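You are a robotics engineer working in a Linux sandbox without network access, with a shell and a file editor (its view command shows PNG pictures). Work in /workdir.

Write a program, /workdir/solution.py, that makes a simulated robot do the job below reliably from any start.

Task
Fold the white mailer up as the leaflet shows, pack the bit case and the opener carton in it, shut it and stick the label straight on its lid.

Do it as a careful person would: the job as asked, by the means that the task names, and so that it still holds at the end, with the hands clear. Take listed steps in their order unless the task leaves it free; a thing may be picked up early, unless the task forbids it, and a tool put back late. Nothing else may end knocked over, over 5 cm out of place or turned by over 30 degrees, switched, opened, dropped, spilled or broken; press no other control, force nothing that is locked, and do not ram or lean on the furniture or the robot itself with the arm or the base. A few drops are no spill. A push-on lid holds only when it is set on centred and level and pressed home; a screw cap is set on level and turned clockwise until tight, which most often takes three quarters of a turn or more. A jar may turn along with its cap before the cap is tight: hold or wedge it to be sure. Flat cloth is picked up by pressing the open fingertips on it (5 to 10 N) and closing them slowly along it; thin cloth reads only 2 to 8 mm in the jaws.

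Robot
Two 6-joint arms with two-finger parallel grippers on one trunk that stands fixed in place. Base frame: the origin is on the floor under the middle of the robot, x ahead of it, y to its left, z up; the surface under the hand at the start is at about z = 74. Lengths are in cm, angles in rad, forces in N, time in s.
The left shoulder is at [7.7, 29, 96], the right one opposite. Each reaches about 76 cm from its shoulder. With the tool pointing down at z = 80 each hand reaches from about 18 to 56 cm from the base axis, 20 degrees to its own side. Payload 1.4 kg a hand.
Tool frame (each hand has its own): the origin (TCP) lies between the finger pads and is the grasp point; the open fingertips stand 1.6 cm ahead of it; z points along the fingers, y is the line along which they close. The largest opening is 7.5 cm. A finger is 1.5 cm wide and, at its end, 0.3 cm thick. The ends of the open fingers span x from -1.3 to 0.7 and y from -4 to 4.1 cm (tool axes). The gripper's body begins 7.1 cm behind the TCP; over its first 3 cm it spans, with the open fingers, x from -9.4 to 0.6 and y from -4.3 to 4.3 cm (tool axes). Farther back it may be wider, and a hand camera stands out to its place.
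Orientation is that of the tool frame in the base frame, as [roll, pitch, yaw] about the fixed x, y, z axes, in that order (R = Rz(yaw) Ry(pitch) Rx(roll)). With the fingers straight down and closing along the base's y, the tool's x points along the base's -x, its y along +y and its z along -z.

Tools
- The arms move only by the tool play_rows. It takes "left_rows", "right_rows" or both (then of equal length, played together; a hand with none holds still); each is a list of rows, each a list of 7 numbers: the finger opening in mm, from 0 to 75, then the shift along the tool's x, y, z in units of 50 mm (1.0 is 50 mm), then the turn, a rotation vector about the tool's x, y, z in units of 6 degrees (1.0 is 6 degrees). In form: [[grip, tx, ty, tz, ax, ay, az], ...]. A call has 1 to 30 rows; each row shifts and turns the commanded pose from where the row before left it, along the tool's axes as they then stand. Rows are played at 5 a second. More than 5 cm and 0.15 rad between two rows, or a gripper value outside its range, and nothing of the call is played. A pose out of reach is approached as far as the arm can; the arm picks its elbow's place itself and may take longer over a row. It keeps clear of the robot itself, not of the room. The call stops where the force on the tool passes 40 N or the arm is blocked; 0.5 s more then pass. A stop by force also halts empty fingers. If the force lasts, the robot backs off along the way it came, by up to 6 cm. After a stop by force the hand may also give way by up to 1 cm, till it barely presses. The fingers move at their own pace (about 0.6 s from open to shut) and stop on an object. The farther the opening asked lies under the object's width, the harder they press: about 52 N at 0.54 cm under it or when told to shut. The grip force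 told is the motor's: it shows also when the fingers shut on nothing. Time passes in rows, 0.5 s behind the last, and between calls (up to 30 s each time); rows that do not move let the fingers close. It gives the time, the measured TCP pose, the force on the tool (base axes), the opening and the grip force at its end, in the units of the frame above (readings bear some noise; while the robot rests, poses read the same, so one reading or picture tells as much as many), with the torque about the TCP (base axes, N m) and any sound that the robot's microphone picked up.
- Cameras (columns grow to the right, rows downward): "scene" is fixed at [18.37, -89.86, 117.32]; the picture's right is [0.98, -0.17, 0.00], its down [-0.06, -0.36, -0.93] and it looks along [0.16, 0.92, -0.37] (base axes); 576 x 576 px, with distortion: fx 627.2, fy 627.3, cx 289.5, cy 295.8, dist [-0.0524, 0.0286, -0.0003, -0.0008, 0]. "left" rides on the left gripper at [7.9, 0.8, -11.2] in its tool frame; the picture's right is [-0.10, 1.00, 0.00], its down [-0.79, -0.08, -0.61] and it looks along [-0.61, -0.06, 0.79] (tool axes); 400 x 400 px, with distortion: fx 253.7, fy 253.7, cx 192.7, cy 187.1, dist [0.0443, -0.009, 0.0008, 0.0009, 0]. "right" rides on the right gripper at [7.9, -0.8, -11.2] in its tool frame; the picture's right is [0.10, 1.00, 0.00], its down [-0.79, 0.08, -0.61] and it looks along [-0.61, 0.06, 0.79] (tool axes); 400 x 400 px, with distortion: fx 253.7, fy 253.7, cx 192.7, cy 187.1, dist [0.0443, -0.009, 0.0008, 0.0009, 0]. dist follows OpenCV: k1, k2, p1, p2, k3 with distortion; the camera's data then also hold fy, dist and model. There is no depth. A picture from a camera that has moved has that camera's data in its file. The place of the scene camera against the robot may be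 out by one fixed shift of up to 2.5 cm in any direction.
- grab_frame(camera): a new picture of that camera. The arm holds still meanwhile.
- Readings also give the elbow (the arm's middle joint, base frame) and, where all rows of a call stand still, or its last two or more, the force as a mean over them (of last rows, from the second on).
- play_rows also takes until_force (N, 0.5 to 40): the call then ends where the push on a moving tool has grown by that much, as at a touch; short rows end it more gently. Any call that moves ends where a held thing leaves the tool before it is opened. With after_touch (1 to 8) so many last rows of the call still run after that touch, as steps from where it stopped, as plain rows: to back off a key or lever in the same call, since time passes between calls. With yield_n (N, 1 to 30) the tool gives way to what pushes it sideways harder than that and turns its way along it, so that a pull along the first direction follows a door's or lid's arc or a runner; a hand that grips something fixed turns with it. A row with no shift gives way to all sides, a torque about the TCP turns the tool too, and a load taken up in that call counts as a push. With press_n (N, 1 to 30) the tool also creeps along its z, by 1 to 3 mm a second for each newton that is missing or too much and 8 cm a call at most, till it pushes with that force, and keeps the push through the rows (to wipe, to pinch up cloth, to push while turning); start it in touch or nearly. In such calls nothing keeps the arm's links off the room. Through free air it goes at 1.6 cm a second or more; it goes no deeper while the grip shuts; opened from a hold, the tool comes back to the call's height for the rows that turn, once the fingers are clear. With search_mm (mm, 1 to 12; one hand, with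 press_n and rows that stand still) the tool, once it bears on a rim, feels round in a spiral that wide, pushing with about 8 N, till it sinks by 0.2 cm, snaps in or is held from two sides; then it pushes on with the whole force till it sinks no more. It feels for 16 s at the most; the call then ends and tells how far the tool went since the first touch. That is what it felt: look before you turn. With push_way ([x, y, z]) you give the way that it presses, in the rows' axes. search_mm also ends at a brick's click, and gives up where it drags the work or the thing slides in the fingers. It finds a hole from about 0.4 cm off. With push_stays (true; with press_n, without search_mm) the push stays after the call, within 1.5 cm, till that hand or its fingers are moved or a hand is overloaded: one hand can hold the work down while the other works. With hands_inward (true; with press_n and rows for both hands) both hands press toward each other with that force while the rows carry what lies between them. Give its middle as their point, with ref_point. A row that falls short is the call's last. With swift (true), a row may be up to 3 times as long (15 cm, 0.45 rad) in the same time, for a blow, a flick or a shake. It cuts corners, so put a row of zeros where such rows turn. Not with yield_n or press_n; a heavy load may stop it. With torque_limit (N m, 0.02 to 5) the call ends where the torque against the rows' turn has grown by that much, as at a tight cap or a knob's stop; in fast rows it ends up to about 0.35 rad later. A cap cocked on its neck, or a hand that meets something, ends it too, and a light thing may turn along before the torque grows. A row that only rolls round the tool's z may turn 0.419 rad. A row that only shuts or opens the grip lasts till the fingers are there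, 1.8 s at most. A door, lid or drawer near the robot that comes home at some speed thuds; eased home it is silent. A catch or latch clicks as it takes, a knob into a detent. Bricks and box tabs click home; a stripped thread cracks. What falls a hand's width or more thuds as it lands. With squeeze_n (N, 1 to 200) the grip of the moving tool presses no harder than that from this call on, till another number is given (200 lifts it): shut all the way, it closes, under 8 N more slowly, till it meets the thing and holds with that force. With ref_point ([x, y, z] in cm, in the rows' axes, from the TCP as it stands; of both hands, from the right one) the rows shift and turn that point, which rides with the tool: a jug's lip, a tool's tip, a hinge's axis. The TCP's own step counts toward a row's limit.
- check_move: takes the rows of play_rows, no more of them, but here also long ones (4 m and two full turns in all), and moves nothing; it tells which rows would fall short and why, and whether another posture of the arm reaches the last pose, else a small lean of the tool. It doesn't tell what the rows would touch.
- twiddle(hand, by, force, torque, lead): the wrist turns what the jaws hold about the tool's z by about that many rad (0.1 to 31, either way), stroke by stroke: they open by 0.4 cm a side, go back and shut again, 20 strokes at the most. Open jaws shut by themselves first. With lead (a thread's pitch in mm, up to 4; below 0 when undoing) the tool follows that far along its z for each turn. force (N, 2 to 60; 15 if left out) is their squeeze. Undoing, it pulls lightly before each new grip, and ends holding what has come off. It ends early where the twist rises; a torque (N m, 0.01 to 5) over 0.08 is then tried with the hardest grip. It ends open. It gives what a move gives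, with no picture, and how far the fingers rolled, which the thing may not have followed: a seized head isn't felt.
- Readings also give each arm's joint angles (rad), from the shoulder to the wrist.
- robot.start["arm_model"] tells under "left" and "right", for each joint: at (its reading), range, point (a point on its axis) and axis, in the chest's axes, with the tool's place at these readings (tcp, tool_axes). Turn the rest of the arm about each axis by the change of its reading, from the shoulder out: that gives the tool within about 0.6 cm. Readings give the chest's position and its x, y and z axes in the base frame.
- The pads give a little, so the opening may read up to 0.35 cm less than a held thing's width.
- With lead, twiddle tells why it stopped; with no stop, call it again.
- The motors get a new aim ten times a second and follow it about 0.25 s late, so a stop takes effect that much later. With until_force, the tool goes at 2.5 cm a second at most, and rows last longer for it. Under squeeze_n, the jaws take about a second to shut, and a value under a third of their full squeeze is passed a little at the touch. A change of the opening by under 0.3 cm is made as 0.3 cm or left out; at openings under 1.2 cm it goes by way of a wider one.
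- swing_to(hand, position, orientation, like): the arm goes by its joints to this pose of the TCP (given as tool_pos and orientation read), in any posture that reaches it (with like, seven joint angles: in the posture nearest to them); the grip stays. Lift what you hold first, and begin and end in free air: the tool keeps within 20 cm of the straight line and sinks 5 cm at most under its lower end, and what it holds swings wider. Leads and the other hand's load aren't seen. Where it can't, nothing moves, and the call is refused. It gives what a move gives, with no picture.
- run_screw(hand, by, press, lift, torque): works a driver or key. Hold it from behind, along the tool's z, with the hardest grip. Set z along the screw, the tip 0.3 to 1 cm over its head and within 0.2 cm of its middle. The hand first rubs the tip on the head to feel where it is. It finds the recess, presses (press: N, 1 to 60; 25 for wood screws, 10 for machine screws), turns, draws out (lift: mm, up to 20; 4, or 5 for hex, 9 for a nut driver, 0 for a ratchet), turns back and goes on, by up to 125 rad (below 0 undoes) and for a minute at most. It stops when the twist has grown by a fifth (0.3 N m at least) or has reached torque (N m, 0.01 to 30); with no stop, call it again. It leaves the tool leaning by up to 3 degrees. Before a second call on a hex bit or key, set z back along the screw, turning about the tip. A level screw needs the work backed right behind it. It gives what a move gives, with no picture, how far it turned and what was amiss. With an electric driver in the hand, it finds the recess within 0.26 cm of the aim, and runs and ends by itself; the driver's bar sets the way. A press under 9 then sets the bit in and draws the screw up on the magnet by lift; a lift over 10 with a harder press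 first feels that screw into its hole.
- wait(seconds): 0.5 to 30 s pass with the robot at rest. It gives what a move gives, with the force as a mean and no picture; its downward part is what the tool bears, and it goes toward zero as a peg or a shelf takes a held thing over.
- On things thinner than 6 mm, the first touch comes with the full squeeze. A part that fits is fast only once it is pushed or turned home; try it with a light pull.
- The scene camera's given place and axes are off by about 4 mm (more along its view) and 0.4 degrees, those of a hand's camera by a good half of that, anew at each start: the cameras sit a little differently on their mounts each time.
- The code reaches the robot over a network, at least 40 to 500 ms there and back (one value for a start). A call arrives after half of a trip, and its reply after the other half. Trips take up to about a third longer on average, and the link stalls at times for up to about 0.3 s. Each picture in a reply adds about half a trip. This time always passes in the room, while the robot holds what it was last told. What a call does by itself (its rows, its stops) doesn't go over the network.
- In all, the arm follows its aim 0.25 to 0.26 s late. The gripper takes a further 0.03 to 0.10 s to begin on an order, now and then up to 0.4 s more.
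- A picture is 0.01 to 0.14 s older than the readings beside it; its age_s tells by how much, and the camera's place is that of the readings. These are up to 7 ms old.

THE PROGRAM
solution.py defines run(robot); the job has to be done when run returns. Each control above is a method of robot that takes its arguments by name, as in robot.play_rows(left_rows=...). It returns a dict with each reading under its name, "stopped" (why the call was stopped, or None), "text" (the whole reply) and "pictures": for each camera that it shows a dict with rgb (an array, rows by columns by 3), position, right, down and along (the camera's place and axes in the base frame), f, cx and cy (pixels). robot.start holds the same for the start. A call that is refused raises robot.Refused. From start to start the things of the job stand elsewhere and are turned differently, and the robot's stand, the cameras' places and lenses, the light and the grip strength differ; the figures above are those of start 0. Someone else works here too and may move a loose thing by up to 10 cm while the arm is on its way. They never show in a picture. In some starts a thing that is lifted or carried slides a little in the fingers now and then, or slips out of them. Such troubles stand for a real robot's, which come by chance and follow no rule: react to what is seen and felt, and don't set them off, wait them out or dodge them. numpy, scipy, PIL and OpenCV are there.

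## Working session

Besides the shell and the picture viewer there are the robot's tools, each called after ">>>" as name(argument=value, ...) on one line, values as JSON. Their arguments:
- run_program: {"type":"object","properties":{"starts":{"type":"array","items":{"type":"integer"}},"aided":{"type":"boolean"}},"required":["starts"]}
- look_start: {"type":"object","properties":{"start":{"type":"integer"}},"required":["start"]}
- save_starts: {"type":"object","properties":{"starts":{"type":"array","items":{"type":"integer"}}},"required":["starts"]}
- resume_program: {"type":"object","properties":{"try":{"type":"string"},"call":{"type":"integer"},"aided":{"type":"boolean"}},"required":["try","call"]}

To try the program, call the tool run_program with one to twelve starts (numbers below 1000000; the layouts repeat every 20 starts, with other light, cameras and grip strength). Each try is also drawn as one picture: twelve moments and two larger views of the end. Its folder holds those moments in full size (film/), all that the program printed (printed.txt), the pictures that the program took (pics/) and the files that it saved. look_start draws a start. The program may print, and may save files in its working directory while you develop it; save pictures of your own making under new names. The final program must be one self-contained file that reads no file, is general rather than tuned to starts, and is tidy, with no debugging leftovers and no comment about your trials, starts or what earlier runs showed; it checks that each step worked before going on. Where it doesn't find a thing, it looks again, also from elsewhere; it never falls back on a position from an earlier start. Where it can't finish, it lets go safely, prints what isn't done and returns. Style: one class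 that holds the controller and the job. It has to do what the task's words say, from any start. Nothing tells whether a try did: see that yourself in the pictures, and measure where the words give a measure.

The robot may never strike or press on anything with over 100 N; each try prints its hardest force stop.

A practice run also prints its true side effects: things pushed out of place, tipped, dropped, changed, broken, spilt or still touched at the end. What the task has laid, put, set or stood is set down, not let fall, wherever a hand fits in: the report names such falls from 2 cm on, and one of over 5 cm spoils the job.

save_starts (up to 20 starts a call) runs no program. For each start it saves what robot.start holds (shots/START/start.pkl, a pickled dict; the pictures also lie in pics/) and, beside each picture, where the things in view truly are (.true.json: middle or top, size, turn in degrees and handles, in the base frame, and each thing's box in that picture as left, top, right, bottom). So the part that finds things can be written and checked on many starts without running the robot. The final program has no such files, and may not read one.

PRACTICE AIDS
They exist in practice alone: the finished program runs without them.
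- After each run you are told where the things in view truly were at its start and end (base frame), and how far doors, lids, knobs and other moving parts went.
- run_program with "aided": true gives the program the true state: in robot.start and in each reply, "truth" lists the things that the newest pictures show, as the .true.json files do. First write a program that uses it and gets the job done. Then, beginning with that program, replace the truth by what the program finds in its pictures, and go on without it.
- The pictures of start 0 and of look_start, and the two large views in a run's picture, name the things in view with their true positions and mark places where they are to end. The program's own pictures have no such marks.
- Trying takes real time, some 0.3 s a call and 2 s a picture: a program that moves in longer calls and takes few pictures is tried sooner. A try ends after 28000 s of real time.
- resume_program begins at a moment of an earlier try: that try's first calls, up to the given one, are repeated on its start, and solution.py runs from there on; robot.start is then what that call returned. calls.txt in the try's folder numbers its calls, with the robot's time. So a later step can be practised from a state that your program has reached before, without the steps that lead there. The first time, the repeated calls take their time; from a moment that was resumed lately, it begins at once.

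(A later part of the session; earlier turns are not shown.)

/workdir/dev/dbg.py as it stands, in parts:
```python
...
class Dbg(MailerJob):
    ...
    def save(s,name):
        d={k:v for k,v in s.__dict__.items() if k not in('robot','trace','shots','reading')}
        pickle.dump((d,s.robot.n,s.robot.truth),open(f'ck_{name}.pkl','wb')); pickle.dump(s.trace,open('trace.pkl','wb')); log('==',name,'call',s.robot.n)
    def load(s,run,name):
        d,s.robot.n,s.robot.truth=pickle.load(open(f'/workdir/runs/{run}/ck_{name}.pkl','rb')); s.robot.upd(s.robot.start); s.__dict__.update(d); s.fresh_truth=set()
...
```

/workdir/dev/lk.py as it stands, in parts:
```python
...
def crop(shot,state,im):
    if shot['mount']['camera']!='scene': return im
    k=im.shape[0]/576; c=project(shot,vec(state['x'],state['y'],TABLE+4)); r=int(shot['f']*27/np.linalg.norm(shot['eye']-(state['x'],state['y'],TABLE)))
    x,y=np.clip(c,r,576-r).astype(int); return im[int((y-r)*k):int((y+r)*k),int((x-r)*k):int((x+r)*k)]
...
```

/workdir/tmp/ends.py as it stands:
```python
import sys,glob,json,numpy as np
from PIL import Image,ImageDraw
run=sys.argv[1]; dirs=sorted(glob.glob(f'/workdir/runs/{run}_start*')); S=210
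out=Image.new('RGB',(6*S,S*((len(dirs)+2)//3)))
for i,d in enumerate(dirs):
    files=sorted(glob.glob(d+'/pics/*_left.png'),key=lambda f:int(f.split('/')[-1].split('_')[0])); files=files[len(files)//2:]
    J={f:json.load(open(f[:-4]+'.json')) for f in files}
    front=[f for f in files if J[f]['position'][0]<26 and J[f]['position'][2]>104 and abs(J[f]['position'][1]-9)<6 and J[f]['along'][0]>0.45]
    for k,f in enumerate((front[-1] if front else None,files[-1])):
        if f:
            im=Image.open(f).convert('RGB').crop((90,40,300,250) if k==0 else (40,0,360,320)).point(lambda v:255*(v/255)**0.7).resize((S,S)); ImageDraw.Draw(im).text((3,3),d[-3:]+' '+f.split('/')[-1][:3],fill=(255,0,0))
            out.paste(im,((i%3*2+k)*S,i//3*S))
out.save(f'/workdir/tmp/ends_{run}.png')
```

```bash
cd /workdir && cmp solution.py dev/cand_156.py && echo same && cp dev/cand_156.py dev/final_156.py && python3 tmp/ends.py 156 && for d in runs/156_start*; do echo "${d##*/}: $(cat $d/printed.txt | tr '\n' ' ')"; done
```

```text
same
156_start248: 
156_start249: 
156_start250: 
156_start251: 
156_start252: 
156_start253: 
156_start254: 
156_start255: Trying to make room: the bit case slipped from the fingers. Trying to pack the bit case: the bit case is not seen where it was. 
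156_start256: 
156_start257: Trying to pack the bit case: the bit case is not seen where it was. 
156_start258: 
156_start259: 
```

View /workdir/tmp/ends_156.png

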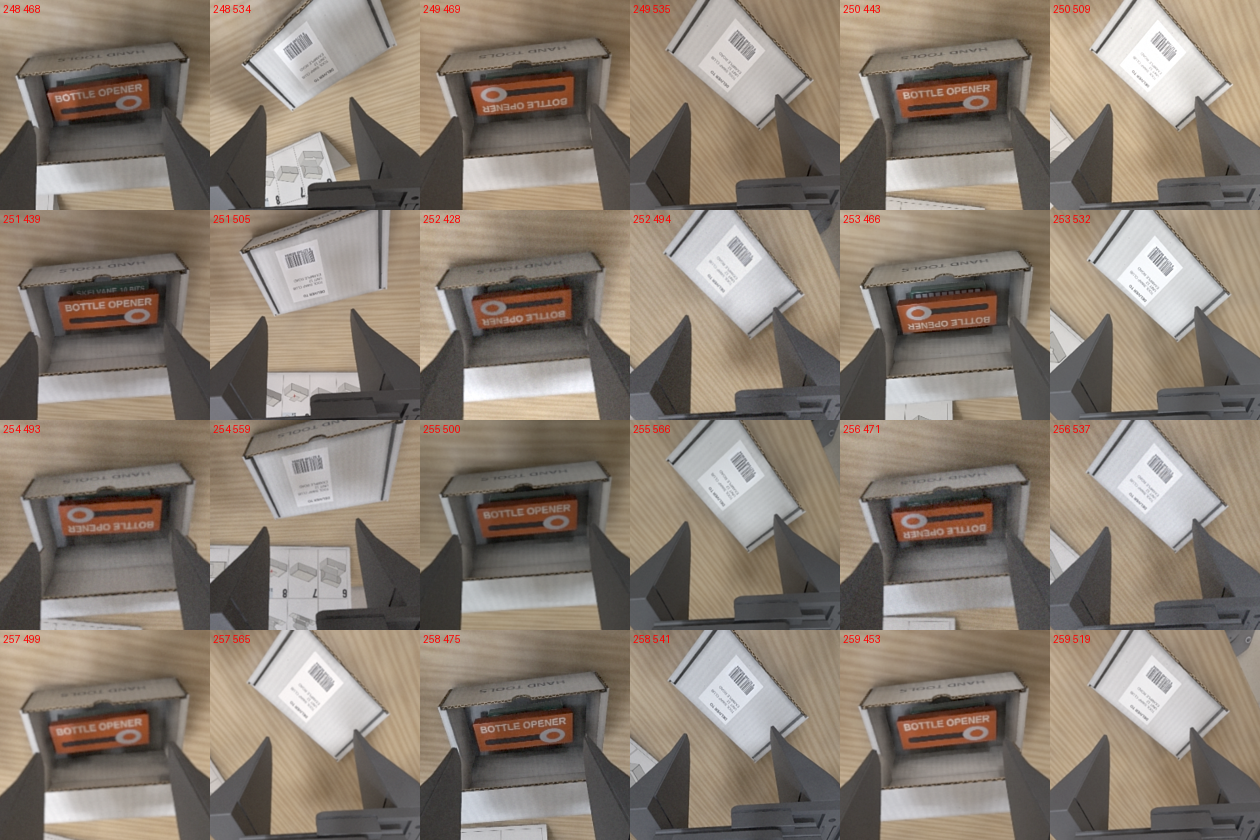

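>>> run_program(starts=[260,261,262,263,264,265,266,267])

```text
start 260: the program ran to its end; ended at 801 s after 519 calls; force stops 0; side effects: none; picture: runs/157_start260/film.png
truly, at the start (base frame, cm): white mailer middle [29.2, -3.4, 74.1], turned -81.0 degrees; bit case middle [27.1, 31.7, 74.9], turned 56.0 degrees; white mailer inside top [29.6, -3.3, 74.3], turned -81.0 degrees; opener carton middle [38.3, 27.7, 74.9], turned 87.0 degrees; label middle [36.3, -43.3, 81.5], turned -115.0 degrees; white mailer left inner wall middle [26.3, 15.8, 74.1], turned to 0.0 degrees (shut 90.0, open 0.0); white mailer left back ear middle [35.8, 9.1, 74.1], turned to 0.0 degrees (shut 90.0, open 0.0); white mailer left wall top middle [26.8, 12.4, 74.1], turned to 0.0 degrees (shut 90.0, open 0.0); white mailer left outer wall middle [27.3, 9.0, 74.1], turned to -0.0 degrees (shut 90.0, open 0.0); white mailer left lid wing middle [44.4, 9.5, 74.1], turned to 0.0 degrees (shut 90.0, open 0.0); white mailer right outer wall middle [31.0, -15.8, 74.1], turned to -0.0 degrees (shut 90.0, open 0.0); white mailer right wall top middle [31.6, -19.2, 74.1], turned to 0.0 degrees (shut 90.0, open 0.0); white mailer right front ear middle [22.6, -15.9, 74.1], turned to -0.0 degrees (shut 90.0, open 0.0); white mailer right inner wall middle [32.1, -22.6, 74.1], turned to 0.0 degrees (shut 90.0, open 0.0); white mailer right back ear middle [39.2, -13.4, 74.1], turned to 0.0 degrees (shut 90.0, open 0.0); white mailer left front ear middle [19.2, 6.6, 74.1], turned to -0.0 degrees (shut 90.0, open 0.0)
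truly, at the end (base frame, cm): white mailer middle [38.7, 10.1, 74.1], turned -79.0 degrees; label middle [39.2, 8.4, 80.4], turned -79.0 degrees; white mailer right wall top middle [40.5, 1.3, 80.5], turned to 79.7 degrees (shut 90.0, open 0.0); white mailer left wall top middle [37.0, 18.9, 80.5], turned to 77.8 degrees (shut 90.0, open 0.0); white mailer right outer wall middle [40.5, 0.9, 77.3], turned to 89.6 degrees (shut 90.0, open 0.0); white mailer left outer wall middle [36.9, 19.3, 77.3], turned to 89.7 degrees (shut 90.0, open 0.0); white mailer right inner wall middle [40.4, 1.6, 77.5], turned to 99.5 degrees (shut 90.0, open 0.0); white mailer left inner wall middle [37.1, 18.6, 77.5], turned to 101.4 degrees (shut 90.0, open 0.0); white mailer right lid wing middle [40.4, 2.3, 77.9], turned to 94.4 degrees (shut 90.0, open 0.0); white mailer left lid wing middle [37.3, 17.9, 77.9], turned to 97.2 degrees (shut 90.0, open 0.0); white mailer lid middle [38.8, 10.1, 80.2], turned to 91.3 degrees (shut 90.0, open 0.0); white mailer tuck flap middle [33.7, 9.1, 77.2], turned to 88.3 degrees (shut 90.0, open 0.0); white mailer front wall middle [33.4, 9.0, 77.3], turned to 89.1 degrees (shut 90.0, open 0.0); white mailer back wall middle [44.0, 11.1, 77.3], turned to 91.2 degrees (shut 90.0, open 0.0); white mailer leaflet middle [69.3, -0.8, 87.3], turned -84.0 degrees; label feeder middle [40.2, -45.1, 77.7], turned -115.0 degrees
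truly, parts that move: white mailer left inner wall turns from 90 (shut) to 0 (open) degrees: 0 at the start, 0 to 119.6 on the way, 101.4 at the end; white mailer left back ear turns from 90 (shut) to 0 (open) degrees: 0 at the start, -73.8 to 150.3 on the way, 89.5 at the end; white mailer left wall top turns from 90 (shut) to 0 (open) degrees: 0 at the start, 0 to 80.8 on the way, 77.8 at the end; white mailer left outer wall turns from 90 (shut) to 0 (open) degrees: -0 at the start, -0 to 90.4 on the way, 89.7 at the end; white mailer left lid wing turns from 90 (shut) to 0 (open) degrees: 0 at the start, 0 to 165.8 on the way, 97.2 at the end; white mailer right outer wall turns from 90 (shut) to 0 (open) degrees: -0 at the start, -0 to 90.4 on the way, 89.6 at the end; white mailer right wall top turns from 90 (shut) to 0 (open) degrees: 0 at the start, 0 to 89 on the way, 79.7 at the end; white mailer right front ear turns from 90 (shut) to 0 (open) degrees: -0 at the start, -42.9 to 146.6 on the way, 89.5 at the end
Trying to make room: the bit case is not seen where it was.

start 261: the program ran to its end; ended at 918 s after 530 calls; force stops 0; side effects: none; picture: runs/157_start261/film.png
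truly, at the start (base frame, cm): white mailer middle [26.0, -4.1, 74.1], turned -115.0 degrees; bit case middle [33.3, 34.1, 74.9], turned 139.0 degrees; white mailer inside top [26.4, -4.3, 74.3], turned -115.0 degrees; opener carton middle [43.6, 26.9, 74.9], turned 86.0 degrees; label middle [39.2, -40.0, 81.5], turned -74.0 degrees; white mailer back wall middle [33.8, -7.8, 74.1], turned to -0.0 degrees (shut 90.0, open 0.0); white mailer left inner wall middle [34.4, 13.4, 74.1], turned to 0.0 degrees (shut 90.0, open 0.0); white mailer left wall top middle [32.9, 10.3, 74.1], turned to 0.0 degrees (shut 90.0, open 0.0); white mailer right back ear middle [28.7, -18.0, 74.1], turned to 0.0 degrees (shut 90.0, open 0.0); white mailer lid middle [41.3, -11.4, 74.1], turned to -0.0 degrees (shut 90.0, open 0.0); white mailer left outer wall middle [31.4, 7.2, 74.1], turned to -0.0 degrees (shut 90.0, open 0.0); white mailer right lid wing middle [36.8, -20.9, 74.1], turned to 0.0 degrees (shut 90.0, open 0.0); white mailer right outer wall middle [20.7, -15.4, 74.1], turned to -0.0 degrees (shut 90.0, open 0.0); white mailer left back ear middle [38.5, 2.5, 74.1], turned to 0.0 degrees (shut 90.0, open 0.0); white mailer left front ear middle [23.3, 9.8, 74.1], turned to -0.0 degrees (shut 90.0, open 0.0); white mailer left lid wing middle [45.9, -1.9, 74.1], turned to 0.0 degrees (shut 90.0, open 0.0)
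truly, at the end (base frame, cm): white mailer middle [38.6, 9.4, 74.1], turned -80.0 degrees; label middle [38.9, 7.6, 80.4], turned -80.0 degrees; white mailer right wall top middle [40.1, 0.5, 80.5], turned to 80.2 degrees (shut 90.0, open 0.0); white mailer left wall top middle [37.0, 18.3, 80.5], turned to 78.0 degrees (shut 90.0, open 0.0); white mailer right outer wall middle [40.2, 0.2, 77.3], turned to 89.6 degrees (shut 90.0, open 0.0); white mailer left outer wall middle [37.0, 18.6, 77.3], turned to 89.7 degrees (shut 90.0, open 0.0); white mailer right inner wall middle [40.1, 0.9, 77.5], turned to 99.0 degrees (shut 90.0, open 0.0); white mailer left inner wall middle [37.1, 17.9, 77.5], turned to 101.2 degrees (shut 90.0, open 0.0); white mailer left front ear middle [34.0, 17.8, 77.2], turned to 89.5 degrees (shut 90.0, open 0.0); white mailer right lid wing middle [40.2, 1.5, 77.9], turned to 94.2 degrees (shut 90.0, open 0.0); white mailer left lid wing middle [37.5, 17.3, 77.9], turned to 96.1 degrees (shut 90.0, open 0.0); white mailer lid middle [38.7, 9.4, 80.2], turned to 92.5 degrees (shut 90.0, open 0.0); white mailer tuck flap middle [33.6, 8.5, 77.2], turned to 87.0 degrees (shut 90.0, open 0.0); white mailer front wall middle [33.2, 8.5, 77.3], turned to 88.8 degrees (shut 90.0, open 0.0); white mailer back wall middle [43.9, 10.3, 77.3], turned to 90.1 degrees (shut 90.0, open 0.0); label feeder middle [43.3, -38.8, 77.7], turned -74.0 degrees
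truly, parts that move: white mailer back wall turns from 90 (shut) to 0 (open) degrees: -0 at the start, -0 to 161.8 on the way, 90.1 at the end; white mailer left inner wall turns from 90 (shut) to 0 (open) degrees: 0 at the start, 0 to 119 on the way, 101.2 at the end; white mailer left wall top turns from 90 (shut) to 0 (open) degrees: 0 at the start, 0 to 80.5 on the way, 78 at the end; white mailer right back ear turns from 90 (shut) to 0 (open) degrees: 0 at the start, -75.1 to 150.8 on the way, 89.5 at the end; white mailer lid turns from 90 (shut) to 0 (open) degrees: -0 at the start, -53.7 to 92.6 on the way, 92.5 at the end; white mailer left outer wall turns from 90 (shut) to 0 (open) degrees: -0 at the start, -0.1 to 90.4 on the way, 89.7 at the end; white mailer right lid wing turns from 90 (shut) to 0 (open) degrees: 0 at the start, 0 to 160.2 on the way, 94.2 at the end; white mailer right outer wall turns from 90 (shut) to 0 (open) degrees: -0 at the start, -0 to 90.4 on the way, 89.6 at the end

start 262: the program ran to its end; ended at 908 s after 548 calls; force stops 0; side effects: none; picture: runs/157_start262/film.png
truly, at the start (base frame, cm): white mailer middle [30.3, -7.4, 74.1], turned -85.0 degrees; bit case middle [33.3, 30.1, 74.9], turned -5.0 degrees; white mailer inside top [30.7, -7.3, 74.3], turned -85.0 degrees; opener carton middle [50.4, 23.4, 74.9], turned 141.0 degrees; label middle [44.4, -43.2, 81.5], turned -68.0 degrees; white mailer left wall top middle [29.0, 8.6, 74.1], turned to 0.0 degrees (shut 90.0, open 0.0); white mailer left inner wall middle [28.7, 12.0, 74.1], turned to 0.0 degrees (shut 90.0, open 0.0); white mailer left outer wall middle [29.3, 5.1, 74.1], turned to -0.0 degrees (shut 90.0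, open 0.0); white mailer left back ear middle [37.8, 4.7, 74.1], turned to 0.0 degrees (shut 90.0, open 0.0); white mailer left front ear middle [21.0, 3.3, 74.1], turned to -0.0 degrees (shut 90.0, open 0.0); white mailer left lid wing middle [46.4, 4.6, 74.1], turned to 0.0 degrees (shut 90.0, open 0.0); white mailer right outer wall middle [31.4, -19.8, 74.1], turned to -0.0 degrees (shut 90.0, open 0.0); white mailer back wall middle [38.9, -6.6, 74.1], turned to -0.0 degrees (shut 90.0, open 0.0); white mailer right front ear middle [22.9, -19.4, 74.1], turned to -0.0 degrees (shut 90.0, open 0.0); white mailer front wall middle [21.9, -8.1, 74.1], turned to 0.0 degrees (shut 90.0, open 0.0); white mailer right wall top middle [31.7, -23.3, 74.1], turned to 0.0 degrees (shut 90.0, open 0.0)
truly, at the end (base frame, cm): label middle [38.9, 8.1, 80.4], turned -76.0 degrees; white mailer left wall top middle [36.2, 18.9, 80.5], turned to 79.4 degrees (shut 90.0, open 0.0); white mailer right wall top middle [40.8, 1.5, 80.5], turned to 79.7 degrees (shut 90.0, open 0.0); white mailer left outer wall middle [36.2, 19.2, 77.3], turned to 89.7 degrees (shut 90.0, open 0.0); white mailer right outer wall middle [40.9, 1.1, 77.3], turned to 89.6 degrees (shut 90.0, open 0.0); white mailer left inner wall middle [36.3, 18.5, 77.5], turned to 99.9 degrees (shut 90.0, open 0.0); white mailer right inner wall middle [40.7, 1.8, 77.5], turned to 99.6 degrees (shut 90.0, open 0.0); white mailer right front ear middle [37.8, 0.7, 77.2], turned to 89.5 degrees (shut 90.0, open 0.0); white mailer left lid wing middle [36.7, 17.8, 77.9], turned to 99.5 degrees (shut 90.0, open 0.0); white mailer right lid wing middle [40.6, 2.4, 77.9], turned to 92.8 degrees (shut 90.0, open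 0.0); white mailer lid middle [38.5, 10.2, 80.2], turned to 91.3 degrees (shut 90.0, open 0.0); white mailer tuck flap middle [33.5, 8.9, 77.2], turned to 88.3 degrees (shut 90.0, open 0.0); white mailer front wall middle [33.2, 8.8, 77.3], turned to 89.1 degrees (shut 90.0, open 0.0); white mailer back wall middle [43.7, 11.5, 77.3], turned to 91.2 degrees (shut 90.0, open 0.0); white mailer leaflet middle [75.7, -9.0, 87.3], turned -102.0 degrees; label feeder middle [48.4, -41.6, 77.7], turned -68.0 degrees
truly, parts that move: white mailer left wall top turns from 90 (shut) to 0 (open) degrees: 0 at the start, 0 to 81.8 on the way, 79.4 at the end; white mailer left inner wall turns from 90 (shut) to 0 (open) degrees: 0 at the start, 0 to 118.3 on the way, 99.9 at the end; white mailer left outer wall turns from 90 (shut) to 0 (open) degrees: -0 at the start, -0 to 90.4 on the way, 89.7 at the end; white mailer left back ear turns from 90 (shut) to 0 (open) degrees: 0 at the start, -76.5 to 147.8 on the way, 89.5 at the end; white mailer left front ear turns from 90 (shut) to 0 (open) degrees: -0 at the start, -67.4 to 145.2 on the way, 89.5 at the end; white mailer left lid wing turns from 90 (shut) to 0 (open) degrees: 0 at the start, 0 to 168.9 on the way, 99.5 at the end; white mailer right outer wall turns from 90 (shut) to 0 (open) degrees: -0 at the start, -0 to 90.4 on the way, 89.6 at the end; white mailer back wall turns from 90 (shut) to 0 (open) degrees: -0 at the start, -0 to 162.5 on the way, 91.2 at the end
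Trying to make room: the bit case is not seen where it was.
Trying to pack the opener carton: the opener carton slipped from the fingers.

start 263: the program ran to its end; ended at 778 s after 503 calls; force stops 0; side effects: none; picture: runs/157_start263/film.png
truly, at the start (base frame, cm): white mailer middle [36.9, -8.0, 74.1], turned -98.0 degrees; bit case middle [37.9, 34.3, 74.9], turned -5.0 degrees; white mailer inside top [37.3, -8.1, 74.3], turned -98.0 degrees; opener carton middle [52.6, 39.3, 74.9], turned 30.0 degrees; label middle [49.9, -32.7, 81.5], turned -69.0 degrees; white mailer left front ear middle [30.1, 4.4, 74.1], turned to -0.0 degrees (shut 90.0, open 0.0); white mailer left inner wall middle [39.5, 11.2, 74.1], turned to 0.0 degrees (shut 90.0, open 0.0); white mailer left wall top middle [39.0, 7.8, 74.1], turned to 0.0 degrees (shut 90.0, open 0.0); white mailer left outer wall middle [38.5, 4.4, 74.1], turned to -0.0 degrees (shut 90.0, open 0.0); white mailer front wall middle [28.5, -6.9, 74.1], turned to 0.0 degrees (shut 90.0, open 0.0); white mailer right front ear middle [27.1, -18.2, 74.1], turned to -0.0 degrees (shut 90.0, open 0.0); white mailer right outer wall middle [35.3, -20.4, 74.1], turned to -0.0 degrees (shut 90.0, open 0.0); white mailer left back ear middle [46.7, 2.2, 74.1], turned to 0.0 degrees (shut 90.0, open 0.0); white mailer right wall top middle [34.8, -23.9, 74.1], turned to 0.0 degrees (shut 90.0, open 0.0); white mailer back wall middle [45.4, -9.1, 74.1], turned to -0.0 degrees (shut 90.0, open 0.0); white mailer right back ear middle [43.7, -20.4, 74.1], turned to 0.0 degrees (shut 90.0, open 0.0)
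truly, at the end (base frame, cm): white mailer middle [39.3, 9.0, 74.1], turned -81.0 degrees; label middle [39.2, 7.1, 80.4], turned -82.0 degrees; white mailer right wall top middle [40.6, 0.1, 80.5], turned to 80.1 degrees (shut 90.0, open 0.0); white mailer left wall top middle [37.9, 17.9, 80.5], turned to 78.1 degrees (shut 90.0, open 0.0); white mailer right outer wall middle [40.7, -0.3, 77.3], turned to 89.6 degrees (shut 90.0, open 0.0); white mailer right inner wall middle [40.6, 0.4, 77.5], turned to 99.2 degrees (shut 90.0, open 0.0); white mailer left outer wall middle [37.9, 18.2, 77.3], turned to 89.7 degrees (shut 90.0, open 0.0); white mailer right lid wing middle [40.6, 1.1, 77.9], turned to 96.2 degrees (shut 90.0, open 0.0); white mailer left inner wall middle [38.0, 17.5, 77.5], turned to 101.1 degrees (shut 90.0, open 0.0); white mailer left front ear middle [34.9, 17.4, 77.2], turned to 89.5 degrees (shut 90.0, open 0.0); white mailer left lid wing middle [38.2, 16.9, 77.9], turned to 94.1 degrees (shut 90.0, open 0.0); white mailer lid middle [39.3, 9.0, 80.2], turned to 91.3 degrees (shut 90.0, open 0.0); white mailer tuck flap middle [34.2, 8.2, 77.2], turned to 88.3 degrees (shut 90.0, open 0.0); white mailer front wall middle [33.9, 8.2, 77.3], turned to 89.1 degrees (shut 90.0, open 0.0); white mailer back wall middle [44.5, 9.8, 77.3], turned to 91.2 degrees (shut 90.0, open 0.0); label feeder middle [53.9, -31.1, 77.7], turned -69.0 degrees
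truly, parts that move: white mailer left front ear turns from 90 (shut) to 0 (open) degrees: -0 at the start, -69.5 to 144.2 on the way, 89.5 at the end; white mailer left inner wall turns from 90 (shut) to 0 (open) degrees: 0 at the start, 0 to 118.8 on the way, 101.1 at the end; white mailer left wall top turns from 90 (shut) to 0 (open) degrees: 0 at the start, 0 to 80.7 on the way, 78.1 at the end; white mailer left outer wall turns from 90 (shut) to 0 (open) degrees: -0 at the start, -0 to 90.4 on the way, 89.7 at the end; white mailer front wall turns from 90 (shut) to 0 (open) degrees: 0 at the start, -0.8 to 158.4 on the way, 89.1 at the end; white mailer right front ear turns from 90 (shut) to 0 (open) degrees: -0 at the start, -69.5 to 149 on the way, 89.5 at the end; white mailer right outer wall turns from 90 (shut) to 0 (open) degrees: -0 at the start, -0 to 90.4 on the way, 89.6 at the end; white mailer left back ear turns from 90 (shut) to 0 (open) degrees: 0 at the start, -75.5 to 151.8 on the way, 89.5 at the end
Trying to pack the opener carton: the opener carton is not seen where it was.

start 264: the program ran to its end; ended at 822 s after 480 calls; force stops 0; side effects: none; picture: runs/157_start264/film.png
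truly, at the start (base frame, cm): white mailer middle [34.7, 0.9, 74.1], turned -105.0 degrees; bit case middle [33.6, 46.7, 74.9], turned 90.0 degrees; white mailer inside top [35.1, 0.8, 74.3], turned -105.0 degrees; opener carton middle [45.9, 47.5, 74.9], turned 102.0 degrees; label middle [46.3, -30.7, 81.5], turned -61.0 degrees; white mailer front wall middle [26.5, 3.1, 74.1], turned to 0.0 degrees (shut 90.0, open 0.0); white mailer right front ear middle [23.6, -7.9, 74.1], turned to -0.0 degrees (shut 90.0, open 0.0); white mailer right outer wall middle [31.5, -11.1, 74.1], turned to -0.0 degrees (shut 90.0, open 0.0); white mailer left inner wall middle [39.8, 19.7, 74.1], turned to 0.0 degrees (shut 90.0, open 0.0); white mailer right wall top middle [30.6, -14.5, 74.1], turned to 0.0 degrees (shut 90.0, open 0.0); white mailer left wall top middle [38.9, 16.4, 74.1], turned to 0.0 degrees (shut 90.0, open 0.0); white mailer left front ear middle [29.5, 14.1, 74.1], turned to -0.0 degrees (shut 90.0, open 0.0); white mailer back wall middle [43.0, -1.3, 74.1], turned to -0.0 degrees (shut 90.0, open 0.0); white mailer right inner wall middle [29.7, -17.8, 74.1], turned to 0.0 degrees (shut 90.0, open 0.0); white mailer right back ear middle [39.9, -12.2, 74.1], turned to 0.0 degrees (shut 90.0, open 0.0); white mailer left outer wall middle [38.0, 13.0, 74.1], turned to -0.0 degrees (shut 90.0, open 0.0)
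truly, at the end (base frame, cm): white mailer middle [39.5, 8.4, 74.1], turned -85.0 degrees; label middle [39.5, 7.2, 80.4], turned -86.0 degrees; white mailer right wall top middle [40.2, -0.5, 80.5], turned to 79.9 degrees (shut 90.0, open 0.0); white mailer left wall top middle [38.7, 17.4, 80.5], turned to 76.6 degrees (shut 90.0, open 0.0); white mailer right outer wall middle [40.2, -0.9, 77.3], turned to 89.6 degrees (shut 90.0, open 0.0); white mailer right inner wall middle [40.2, -0.2, 77.5], turned to 99.3 degrees (shut 90.0, open 0.0); white mailer right lid wing middle [40.2, 0.6, 77.9], turned to 98.1 degrees (shut 90.0, open 0.0); white mailer left outer wall middle [38.7, 17.8, 77.3], turned to 89.7 degrees (shut 90.0, open 0.0); white mailer left inner wall middle [38.7, 17.1, 77.5], turned to 102.5 degrees (shut 90.0, open 0.0); white mailer left lid wing middle [38.9, 16.5, 77.9], turned to 93.5 degrees (shut 90.0, open 0.0); label feeder middle [50.0, -28.6, 77.7], turned -61.0 degrees; white mailer lid middle [39.5, 8.4, 80.2], turned to 91.3 degrees (shut 90.0, open 0.0); white mailer tuck flap middle [34.3, 8.0, 77.2], turned to 88.3 degrees (shut 90.0, open 0.0); white mailer front wall middle [34.0, 8.0, 77.3], turned to 89.1 degrees (shut 90.0, open 0.0); white mailer back wall middle [44.8, 8.9, 77.3], turned to 91.2 degrees (shut 90.0, open 0.0); white mailer leaflet middle [74.2, 19.3, 87.3], turned -86.0 degrees
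truly, parts that move: white mailer front wall turns from 90 (shut) to 0 (open) degrees: 0 at the start, 0 to 158.8 on the way, 89.1 at the end; white mailer right front ear turns from 90 (shut) to 0 (open) degrees: -0 at the start, -70.8 to 142.6 on the way, 89.5 at the end; white mailer right outer wall turns from 90 (shut) to 0 (open) degrees: -0 at the start, -0 to 90.4 on the way, 89.6 at the end; white mailer left inner wall turns from 90 (shut) to 0 (open) degrees: 0 at the start, 0 to 119.2 on the way, 102.5 at the end; white mailer right wall top turns from 90 (shut) to 0 (open) degrees: 0 at the start, 0 to 89.2 on the way, 79.9 at the end; white mailer left wall top turns from 90 (shut) to 0 (open) degrees: 0 at the start, 0 to 80.2 on the way, 76.6 at the end; white mailer left front ear turns from 90 (shut) to 0 (open) degrees: -0 at the start, -70.8 to 142.7 on the way, 89.5 at the end; white mailer back wall turns from 90 (shut) to 0 (open) degrees: -0 at the start, -0 to 160.4 on the way, 91.2 at the end

start 265: the program ran to its end; ended at 866 s after 489 calls; force stops 0; side effects: none; picture: runs/157_start265/film.png
truly, at the start (base frame, cm): white mailer middle [28.5, -4.8, 74.1], turned -89.0 degrees; bit case middle [30.5, 33.0, 74.9], turned 9.0 degrees; white mailer inside top [28.9, -4.8, 74.3], turned -89.0 degrees; opener carton middle [42.2, 26.2, 74.9], turned 65.0 degrees; label middle [39.0, -30.0, 81.5], turned -103.0 degrees; white mailer right outer wall middle [28.7, -17.3, 74.1], turned to -0.0 degrees (shut 90.0, open 0.0); white mailer right back ear middle [37.1, -16.0, 74.1], turned to 0.0 degrees (shut 90.0, open 0.0); white mailer left inner wall middle [28.2, 14.6, 74.1], turned to 0.0 degrees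 (shut 90.0, open 0.0); white mailer right wall top middle [28.8, -20.8, 74.1], turned to 0.0 degrees (shut 90.0, open 0.0); white mailer back wall middle [37.1, -4.6, 74.1], turned to -0.0 degrees (shut 90.0, open 0.0); white mailer left wall top middle [28.3, 11.2, 74.1], turned to 0.0 degrees (shut 90.0, open 0.0); white mailer right front ear middle [20.3, -16.3, 74.1], turned to -0.0 degrees (shut 90.0, open 0.0); white mailer right inner wall middle [28.8, -24.2, 74.1], turned to 0.0 degrees (shut 90.0, open 0.0); white mailer left back ear middle [36.8, 6.7, 74.1], turned to 0.0 degrees (shut 90.0, open 0.0); white mailer front wall middle [20.0, -4.9, 74.1], turned to 0.0 degrees (shut 90.0, open 0.0); white mailer left outer wall middle [28.3, 7.7, 74.1], turned to -0.0 degrees (shut 90.0, open 0.0)
truly, at the end (base frame, cm): label middle [38.9, 8.2, 80.4], turned -79.0 degrees; white mailer right wall top middle [40.9, 1.2, 80.5], turned to 79.7 degrees (shut 90.0, open 0.0); white mailer left wall top middle [36.8, 18.7, 80.5], turned to 78.8 degrees (shut 90.0, open 0.0); white mailer right outer wall middle [41.0, 0.9, 77.3], turned to 89.6 degrees (shut 90.0, open 0.0); white mailer right inner wall middle [40.8, 1.5, 77.5], turned to 99.5 degrees (shut 90.0, open 0.0); white mailer left outer wall middle [36.7, 19.1, 77.3], turned to 89.7 degrees (shut 90.0, open 0.0); white mailer right lid wing middle [40.9, 2.1, 77.9], turned to 91.5 degrees (shut 90.0, open 0.0); white mailer left inner wall middle [36.9, 18.4, 77.5], turned to 100.5 degrees (shut 90.0, open 0.0); label feeder middle [43.2, -30.9, 77.7], turned -103.0 degrees; white mailer lid middle [38.9, 10.0, 80.2], turned to 91.8 degrees (shut 90.0, open 0.0); white mailer tuck flap middle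 [33.9, 8.8, 77.2], turned to 87.7 degrees (shut 90.0, open 0.0); white mailer front wall middle [33.6, 8.7, 77.3], turned to 89.7 degrees (shut 90.0, open 0.0); white mailer back wall middle [44.1, 11.2, 77.3], turned to 90.7 degrees (shut 90.0, open 0.0); white mailer leaflet middle [70.2, -1.6, 87.3], turned -74.0 degrees
truly, parts that move: white mailer right outer wall turns from 90 (shut) to 0 (open) degrees: -0 at the start, -0 to 90.4 on the way, 89.6 at the end; white mailer right back ear turns from 90 (shut) to 0 (open) degrees: 0 at the start, -74.6 to 148.2 on the way, 89.5 at the end; white mailer left inner wall turns from 90 (shut) to 0 (open) degrees: 0 at the start, 0 to 119.8 on the way, 100.5 at the end; white mailer right wall top turns from 90 (shut) to 0 (open) degrees: 0 at the start, 0 to 89.4 on the way, 79.7 at the end; white mailer back wall turns from 90 (shut) to 0 (open) degrees: -0 at the start, -0 to 161.7 on the way, 90.7 at the end; white mailer left wall top turns from 90 (shut) to 0 (open) degrees: 0 at the start, 0 to 81.1 on the way, 78.8 at the end; white mailer right front ear turns from 90 (shut) to 0 (open) degrees: -0 at the start, -69.6 to 147 on the way, 89.5 at the end; white mailer right inner wall turns from 90 (shut) to 0 (open) degrees: 0 at the start, 0 to 117.3 on the way, 99.5 at the end

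start 266: the program ran to its end; ended at 760 s after 480 calls; force stops 0; side effects: none; picture: runs/157_start266/film.png
truly, at the start (base frame, cm): white mailer middle [41.3, 2.1, 74.1], turned -99.0 degrees; bit case middle [46.5, 39.4, 74.9], turned 10.0 degrees; white mailer inside top [41.7, 2.0, 74.3], turned -99.0 degrees; opener carton middle [61.0, 43.5, 74.9], turned -23.0 degrees; label middle [52.9, -28.0, 81.5], turned -86.0 degrees; white mailer left front ear middle [34.7, 14.6, 74.1], turned to -0.0 degrees (shut 90.0, open 0.0); white mailer left inner wall middle [44.2, 21.3, 74.1], turned to 0.0 degrees (shut 90.0, open 0.0); white mailer left wall top middle [43.7, 17.9, 74.1], turned to 0.0 degrees (shut 90.0, open 0.0); white mailer left outer wall middle [43.1, 14.4, 74.1], turned to -0.0 degrees (shut 90.0, open 0.0); white mailer front wall middle [32.9, 3.3, 74.1], turned to 0.0 degrees (shut 90.0, open 0.0); white mailer left back ear middle [51.3, 12.1, 74.1], turned to 0.0 degrees (shut 90.0, open 0.0); white mailer back wall middle [49.8, 0.8, 74.1], turned to -0.0 degrees (shut 90.0, open 0.0); white mailer right inner wall middle [38.4, -17.1, 74.1], turned to 0.0 degrees (shut 90.0, open 0.0); white mailer left lid wing middle [59.6, 10.0, 74.1], turned to 0.0 degrees (shut 90.0, open 0.0); white mailer right front ear middle [31.3, -7.9, 74.1], turned to -0.0 degrees (shut 90.0, open 0.0); label feeder middle [57.2, -27.7, 77.7], turned -86.0 degrees
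truly, at the end (base frame, cm): white mailer middle [38.4, 10.9, 74.1], turned -79.0 degrees; label middle [38.6, 9.2, 80.4], turned -81.0 degrees; white mailer right wall top middle [40.1, 2.0, 80.5], turned to 80.0 degrees (shut 90.0, open 0.0); white mailer left wall top middle [36.7, 19.8, 80.5], turned to 79.3 degrees (shut 90.0, open 0.0); white mailer right outer wall middle [40.1, 1.7, 77.3], turned to 89.6 degrees (shut 90.0, open 0.0); white mailer left outer wall middle [36.7, 20.1, 77.3], turned to 89.7 degrees (shut 90.0, open 0.0); white mailer right inner wall middle [40.0, 2.4, 77.5], turned to 99.3 degrees (shut 90.0, open 0.0); white mailer right lid wing middle [40.1, 3.0, 77.9], turned to 94.0 degrees (shut 90.0, open 0.0); white mailer left inner wall middle [36.8, 19.4, 77.5], turned to 99.9 degrees (shut 90.0, open 0.0); white mailer lid middle [38.5, 10.9, 80.2], turned to 92.2 degrees (shut 90.0, open 0.0); white mailer tuck flap middle [33.4, 10.0, 77.2], turned to 87.3 degrees (shut 90.0, open 0.0); white mailer front wall middle [33.1, 9.9, 77.3], turned to 90.2 degrees (shut 90.0, open 0.0); white mailer back wall middle [43.7, 11.9, 77.3], turned to 90.3 degrees (shut 90.0, open 0.0); label feeder middle [57.2, -27.7, 77.7], turned -86.0 degrees
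truly, parts that move: white mailer left front ear turns from 90 (shut) to 0 (open) degrees: -0 at the start, -69.1 to 142.1 on the way, 89.5 at the end; white mailer left inner wall turns from 90 (shut) to 0 (open) degrees: 0 at the start, 0 to 118.9 on the way, 99.9 at the end; white mailer left wall top turns from 90 (shut) to 0 (open) degrees: 0 at the start, 0 to 85.6 on the way, 79.3 at the end; white mailer left outer wall turns from 90 (shut) to 0 (open) degrees: -0 at the start, -0 to 90.4 on the way, 89.7 at the end; white mailer front wall turns from 90 (shut) to 0 (open) degrees: 0 at the start, -0.2 to 158.3 on the way, 90.2 at the end; white mailer left back ear turns from 90 (shut) to 0 (open) degrees: 0 at the start, -76.4 to 148.6 on the way, 89.5 at the end; white mailer back wall turns from 90 (shut) to 0 (open) degrees: -0 at the start, -0 to 162.3 on the way, 90.3 at the end; white mailer right inner wall turns from 90 (shut) to 0 (open) degrees: 0 at the start, 0 to 116.8 on the way, 99.3 at the end

start 267: the program ran to its end; ended at 844 s after 533 calls; force stops 0; side effects: none; picture: runs/157_start267/film.png
truly, at the start (base frame, cm): white mailer middle [35.2, -14.4, 74.1], turned -94.0 degrees; bit case middle [37.1, 23.4, 74.9], turned -102.0 degrees; white mailer inside top [35.6, -14.4, 74.3], turned -94.0 degrees; opener carton middle [48.1, 13.2, 74.9], turned 125.0 degrees; label middle [46.0, -46.6, 81.5], turned -105.0 degrees; white mailer right outer wall middle [34.4, -26.8, 74.1], turned to -0.0 degrees (shut 90.0, open 0.0); white mailer left front ear middle [27.6, -2.5, 74.1], turned to -0.0 degrees (shut 90.0, open 0.0); white mailer right front ear middle [26.1, -25.2, 74.1], turned to -0.0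 degrees (shut 90.0, open 0.0); white mailer left inner wall middle [36.5, 5.0, 74.1], turned to 0.0 degrees (shut 90.0, open 0.0); white mailer right wall top middle [34.1, -30.3, 74.1], turned to 0.0 degrees (shut 90.0, open 0.0); white mailer front wall middle [26.7, -13.8, 74.1], turned to 0.0 degrees (shut 90.0, open 0.0); white mailer left wall top middle [36.3, 1.6, 74.1], turned to 0.0 degrees (shut 90.0, open 0.0); white mailer right back ear middle [42.8, -26.3, 74.1], turned to 0.0 degrees (shut 90.0, open 0.0); white mailer left outer wall middle [36.0, -1.9, 74.1], turned to -0.0 degrees (shut 90.0, open 0.0); white mailer back wall middle [43.7, -14.9, 74.1], turned to -0.0 degrees (shut 90.0, open 0.0); white mailer right inner wall middle [33.9, -33.7, 74.1], turned to 0.0 degrees (shut 90.0, open 0.0)
truly, at the end (base frame, cm): white mailer middle [39.5, 8.5, 74.1], turned -82.0 degrees; label middle [39.6, 6.9, 80.4], turned -83.0 degrees; white mailer right wall top middle [40.7, -0.4, 80.5], turned to 80.0 degrees (shut 90.0, open 0.0); white mailer left wall top middle [38.3, 17.5, 80.5], turned to 79.2 degrees (shut 90.0, open 0.0); white mailer right outer wall middle [40.7, -0.7, 77.3], turned to 89.6 degrees (shut 90.0, open 0.0); white mailer left outer wall middle [38.2, 17.8, 77.3], turned to 89.6 degrees (shut 90.0, open 0.0); white mailer right inner wall middle [40.6, 0.0, 77.5], turned to 99.2 degrees (shut 90.0, open 0.0); white mailer right lid wing middle [40.7, 0.7, 77.9], turned to 97.4 degrees (shut 90.0, open 0.0); white mailer left inner wall middle [38.3, 17.1, 77.5], turned to 100.0 degrees (shut 90.0, open 0.0); white mailer lid middle [39.6, 8.6, 80.2], turned to 92.2 degrees (shut 90.0, open 0.0); white mailer tuck flap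 middle [34.4, 7.9, 77.2], turned to 87.3 degrees (shut 90.0, open 0.0); white mailer front wall middle [34.1, 7.8, 77.3], turned to 88.6 degrees (shut 90.0, open 0.0); white mailer back wall middle [44.8, 9.3, 77.3], turned to 90.4 degrees (shut 90.0, open 0.0); white mailer leaflet middle [75.0, -11.7, 87.3], turned -89.0 degrees; label feeder middle [50.1, -47.7, 77.7], turned -105.0 degrees
truly, parts that move: white mailer right outer wall turns from 90 (shut) to 0 (open) degrees: -0 at the start, -0 to 90.4 on the way, 89.6 at the end; white mailer left front ear turns from 90 (shut) to 0 (open) degrees: -0 at the start, -68.8 to 143 on the way, 89.5 at the end; white mailer right front ear turns from 90 (shut) to 0 (open) degrees: -0 at the start, -68.8 to 149.9 on the way, 89.5 at the end; white mailer left inner wall turns from 90 (shut) to 0 (open) degrees: 0 at the start, 0 to 118.4 on the way, 100 at the end; white mailer right wall top turns from 90 (shut) to 0 (open) degrees: 0 at the start, 0 to 89.5 on the way, 80 at the end; white mailer front wall turns from 90 (shut) to 0 (open) degrees: 0 at the start, 0 to 158.2 on the way, 88.6 at the end; white mailer left wall top turns from 90 (shut) to 0 (open) degrees: 0 at the start, 0 to 81 on the way, 79.2 at the end; white mailer right back ear turns from 90 (shut) to 0 (open) degrees: 0 at the start, -78.5 to 141.6 on the way, 89.5 at the end
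Trying to make room: the bit case is not seen where it was.
```

```bash
cd /workdir && grep -n "open(\|pickle\|truth\|import \|print(" solution.py; grep -n -i "start [0-9]\|trial\|run [0-9]\|debug\|TODO" solution.py; python3 -m pyflakes solution.py 2>&1 | head; grep -n "#" src/2_vision.py; grep -n '"""' src/2_vision.py | cut -c1-170; python3 tmp/ends.py 157; python3 tmp/montage.py 157
```

```text
8:import contextlib
9:import itertools
11:import cv2
12:import numpy as np
13:from scipy.ndimage import map_coordinates
14:from scipy.optimize import least_squares
15:from scipy.spatial.transform import Rotation
2002:            print(f'Trying to {name}: {trouble}.')
2021:            print('Not done: ' + ', '.join(name for name, *_ in steps) + '.')
python3.13: No module named pyflakes
1:# ---------------------------------------------------------------- pictures
2:# A shot is a picture's dict with the camera's place ('eye', 'axes') and maps of 'hue', 'green' and 'light',
3:# all three measured from the table's wood.
153:# ---------------------------------------------------------------- fitting the mailer's edges to pictures
154:# A state gives the box frame ('x', 'y', 'yaw') and the angle of each panel that is folded.
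401:# ---------------------------------------------------------------- calibration
21:    """The image laid on a level plane; rows follow xs and columns ys. Unseen places are 0."""
32:    """Blueness, greenness and brightness, all logarithmic. Card is bluer than the table's wood."""
38:    """The hue of the table top, or None if too little of the table is in view."""
48:    """+1 where the picture shows card, -1 where it shows wood."""
54:    """The frame near the guess in which the flat blank best covers the card seen, and the cm² that agree."""
73:    """The shot as it would be if the plane through the point, with these axes, were the table at VIEW_CENTRE."""
82:    """Frame, length and width of each patch that the mask makes on a level plane.
85:    """
101:    """Frame, length and width of the block that shows this outline on its middle plane.
104:    """
112:    """Frame, length and width of a block with the end put back that glare has washed out, if any."""
124:    """The frame in which the shot shows the thing, by how much its size is off, and its length; None if unseen."""
140:    """How far left of its place a packed item lies: where a bar of its length best covers its colour.
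143:    """
157:    """Start, direction, length and outward normal of each side of a clockwise outline."""
170:    """Points along the panels' borders in the flat blank: place, outward normal, panel, cut edge or crease."""
191:    """Turns and shifts from the flat blank to the base frame, in the order of PANELS."""
197:    """How far along the line from the eye to each point the first panel is met (1 at the point)."""
208:    """The rim samples where the shot should show card ending: points, outward normals and panels."""
228:    """Pixels of the points, and the unit vectors that lead straight out over the edge in the picture."""
236:    """How far out from each pixel card ends, within reach; NaN where no such edge is seen."""
252:    """How each point moves per unit of each named value of the state."""
274:    """Adjust the values named in spreads, and the shots' cameras, till the mailer's rim lies on the edges seen.
278:    """
320:    """A small picture that is +1 where card hides the table and -1 where wood is seen."""
331:    """The state in which the mailer covers most card and least wood, and how much of what it covers is wood.
334:    """
372:    """The state that the shots show, or None if they are unclear.
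375:    """
391:    """The camera's place and axes in the flat blank's frame, and their covariance; None if the fit is poor."""
408:    """Place and axes of a camera, from its mount as read with a picture and the errors of what carries it."""
416:    """The errors of the arms and cameras, and the blank's frames, that best explain the sightings.
419:    """
```

View /workdir/tmp/ends_157.png

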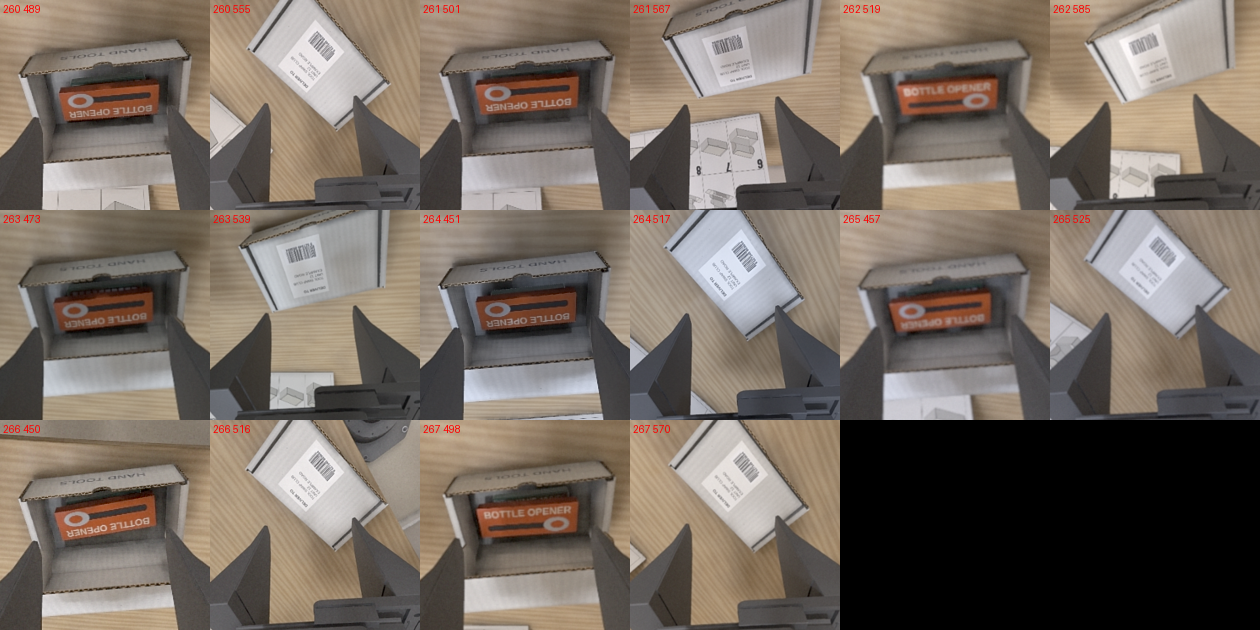

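```bash
cd /workdir && cmp solution.py dev/final_156.py && cmp solution.py runs/157_start267/solution.py && cmp solution.py runs/156_start248/solution.py && echo "solution.py is the file that ran" && for d in runs/156_start* runs/157_start*; do [ -s $d/printed.txt ] && echo "${d##*/}: $(tr '\n' ' ' < $d/printed.txt)"; done
```

```text
solution.py is the file that ran
156_start255: Trying to make room: the bit case slipped from the fingers. Trying to pack the bit case: the bit case is not seen where it was. 
156_start257: Trying to pack the bit case: the bit case is not seen where it was. 
157_start260: Trying to make room: the bit case is not seen where it was. 
157_start262: Trying to make room: the bit case is not seen where it was. Trying to pack the opener carton: the opener carton slipped from the fingers. 
157_start263: Trying to pack the opener carton: the opener carton is not seen where it was. 
157_start267: Trying to make room: the bit case is not seen where it was. 
```

```bash
cd /workdir && cat > tmp/cases.py <<'E'
import glob,json,numpy as np
from PIL import Image,ImageDraw
dirs=sorted(glob.glob('/workdir/runs/156_start*'))+sorted(glob.glob('/workdir/runs/157_start*')); S=240
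out=Image.new('RGB',(5*S,4*S))
def counts(f):
    a=np.asarray(Image.open(f).convert('RGB'),float)+2; g=np.log(a[...,1]/a[...,0]); lit=a.mean(2)>22
    return ((g<-0.55)&lit).sum(),((g>0.25)&lit).sum()
for i,d in enumerate(dirs):
    files=sorted(glob.glob(d+'/pics/*_left.png')); files=files[len(files)//2:]
    ok=[f for f in files if json.load(open(f[:-4]+'.json'))['position'][1]<27 and counts(f)[0]<300 and counts(f)[1]>1200]
    f=ok[-1]
    im=Image.open(f).convert('RGB').crop((50,0,350,300)).point(lambda v:255*(v/255)**0.7).resize((S,S)); ImageDraw.Draw(im).text((3,3),d[-3:]+' '+f.split('/')[-1][:3],fill=(255,0,0))
    out.paste(im,(i%5*S,i//5*S))
out.save('/workdir/tmp/cases.png')
E
python3 tmp/cases.py
```

```text
(no output)
```

View /workdir/tmp/cases.png

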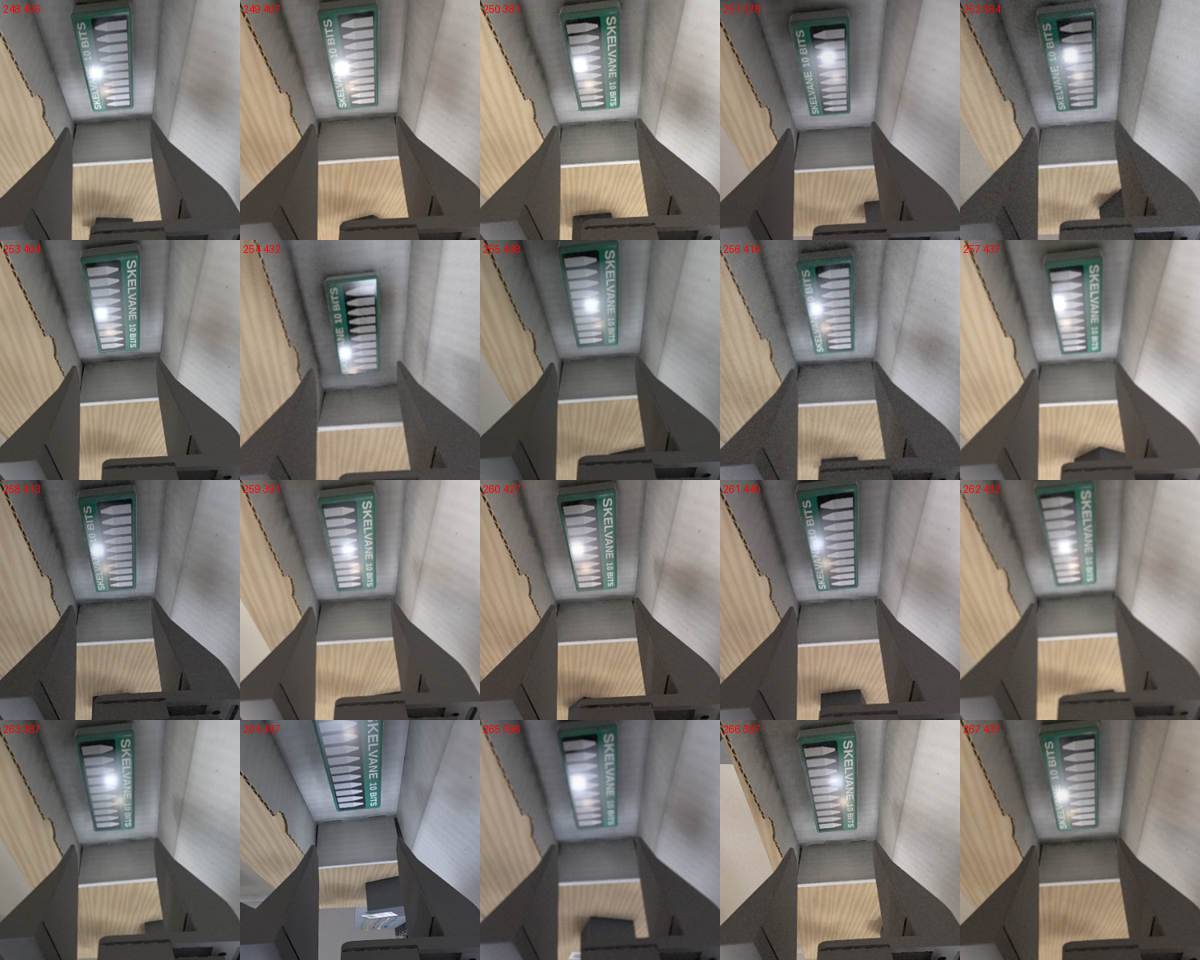

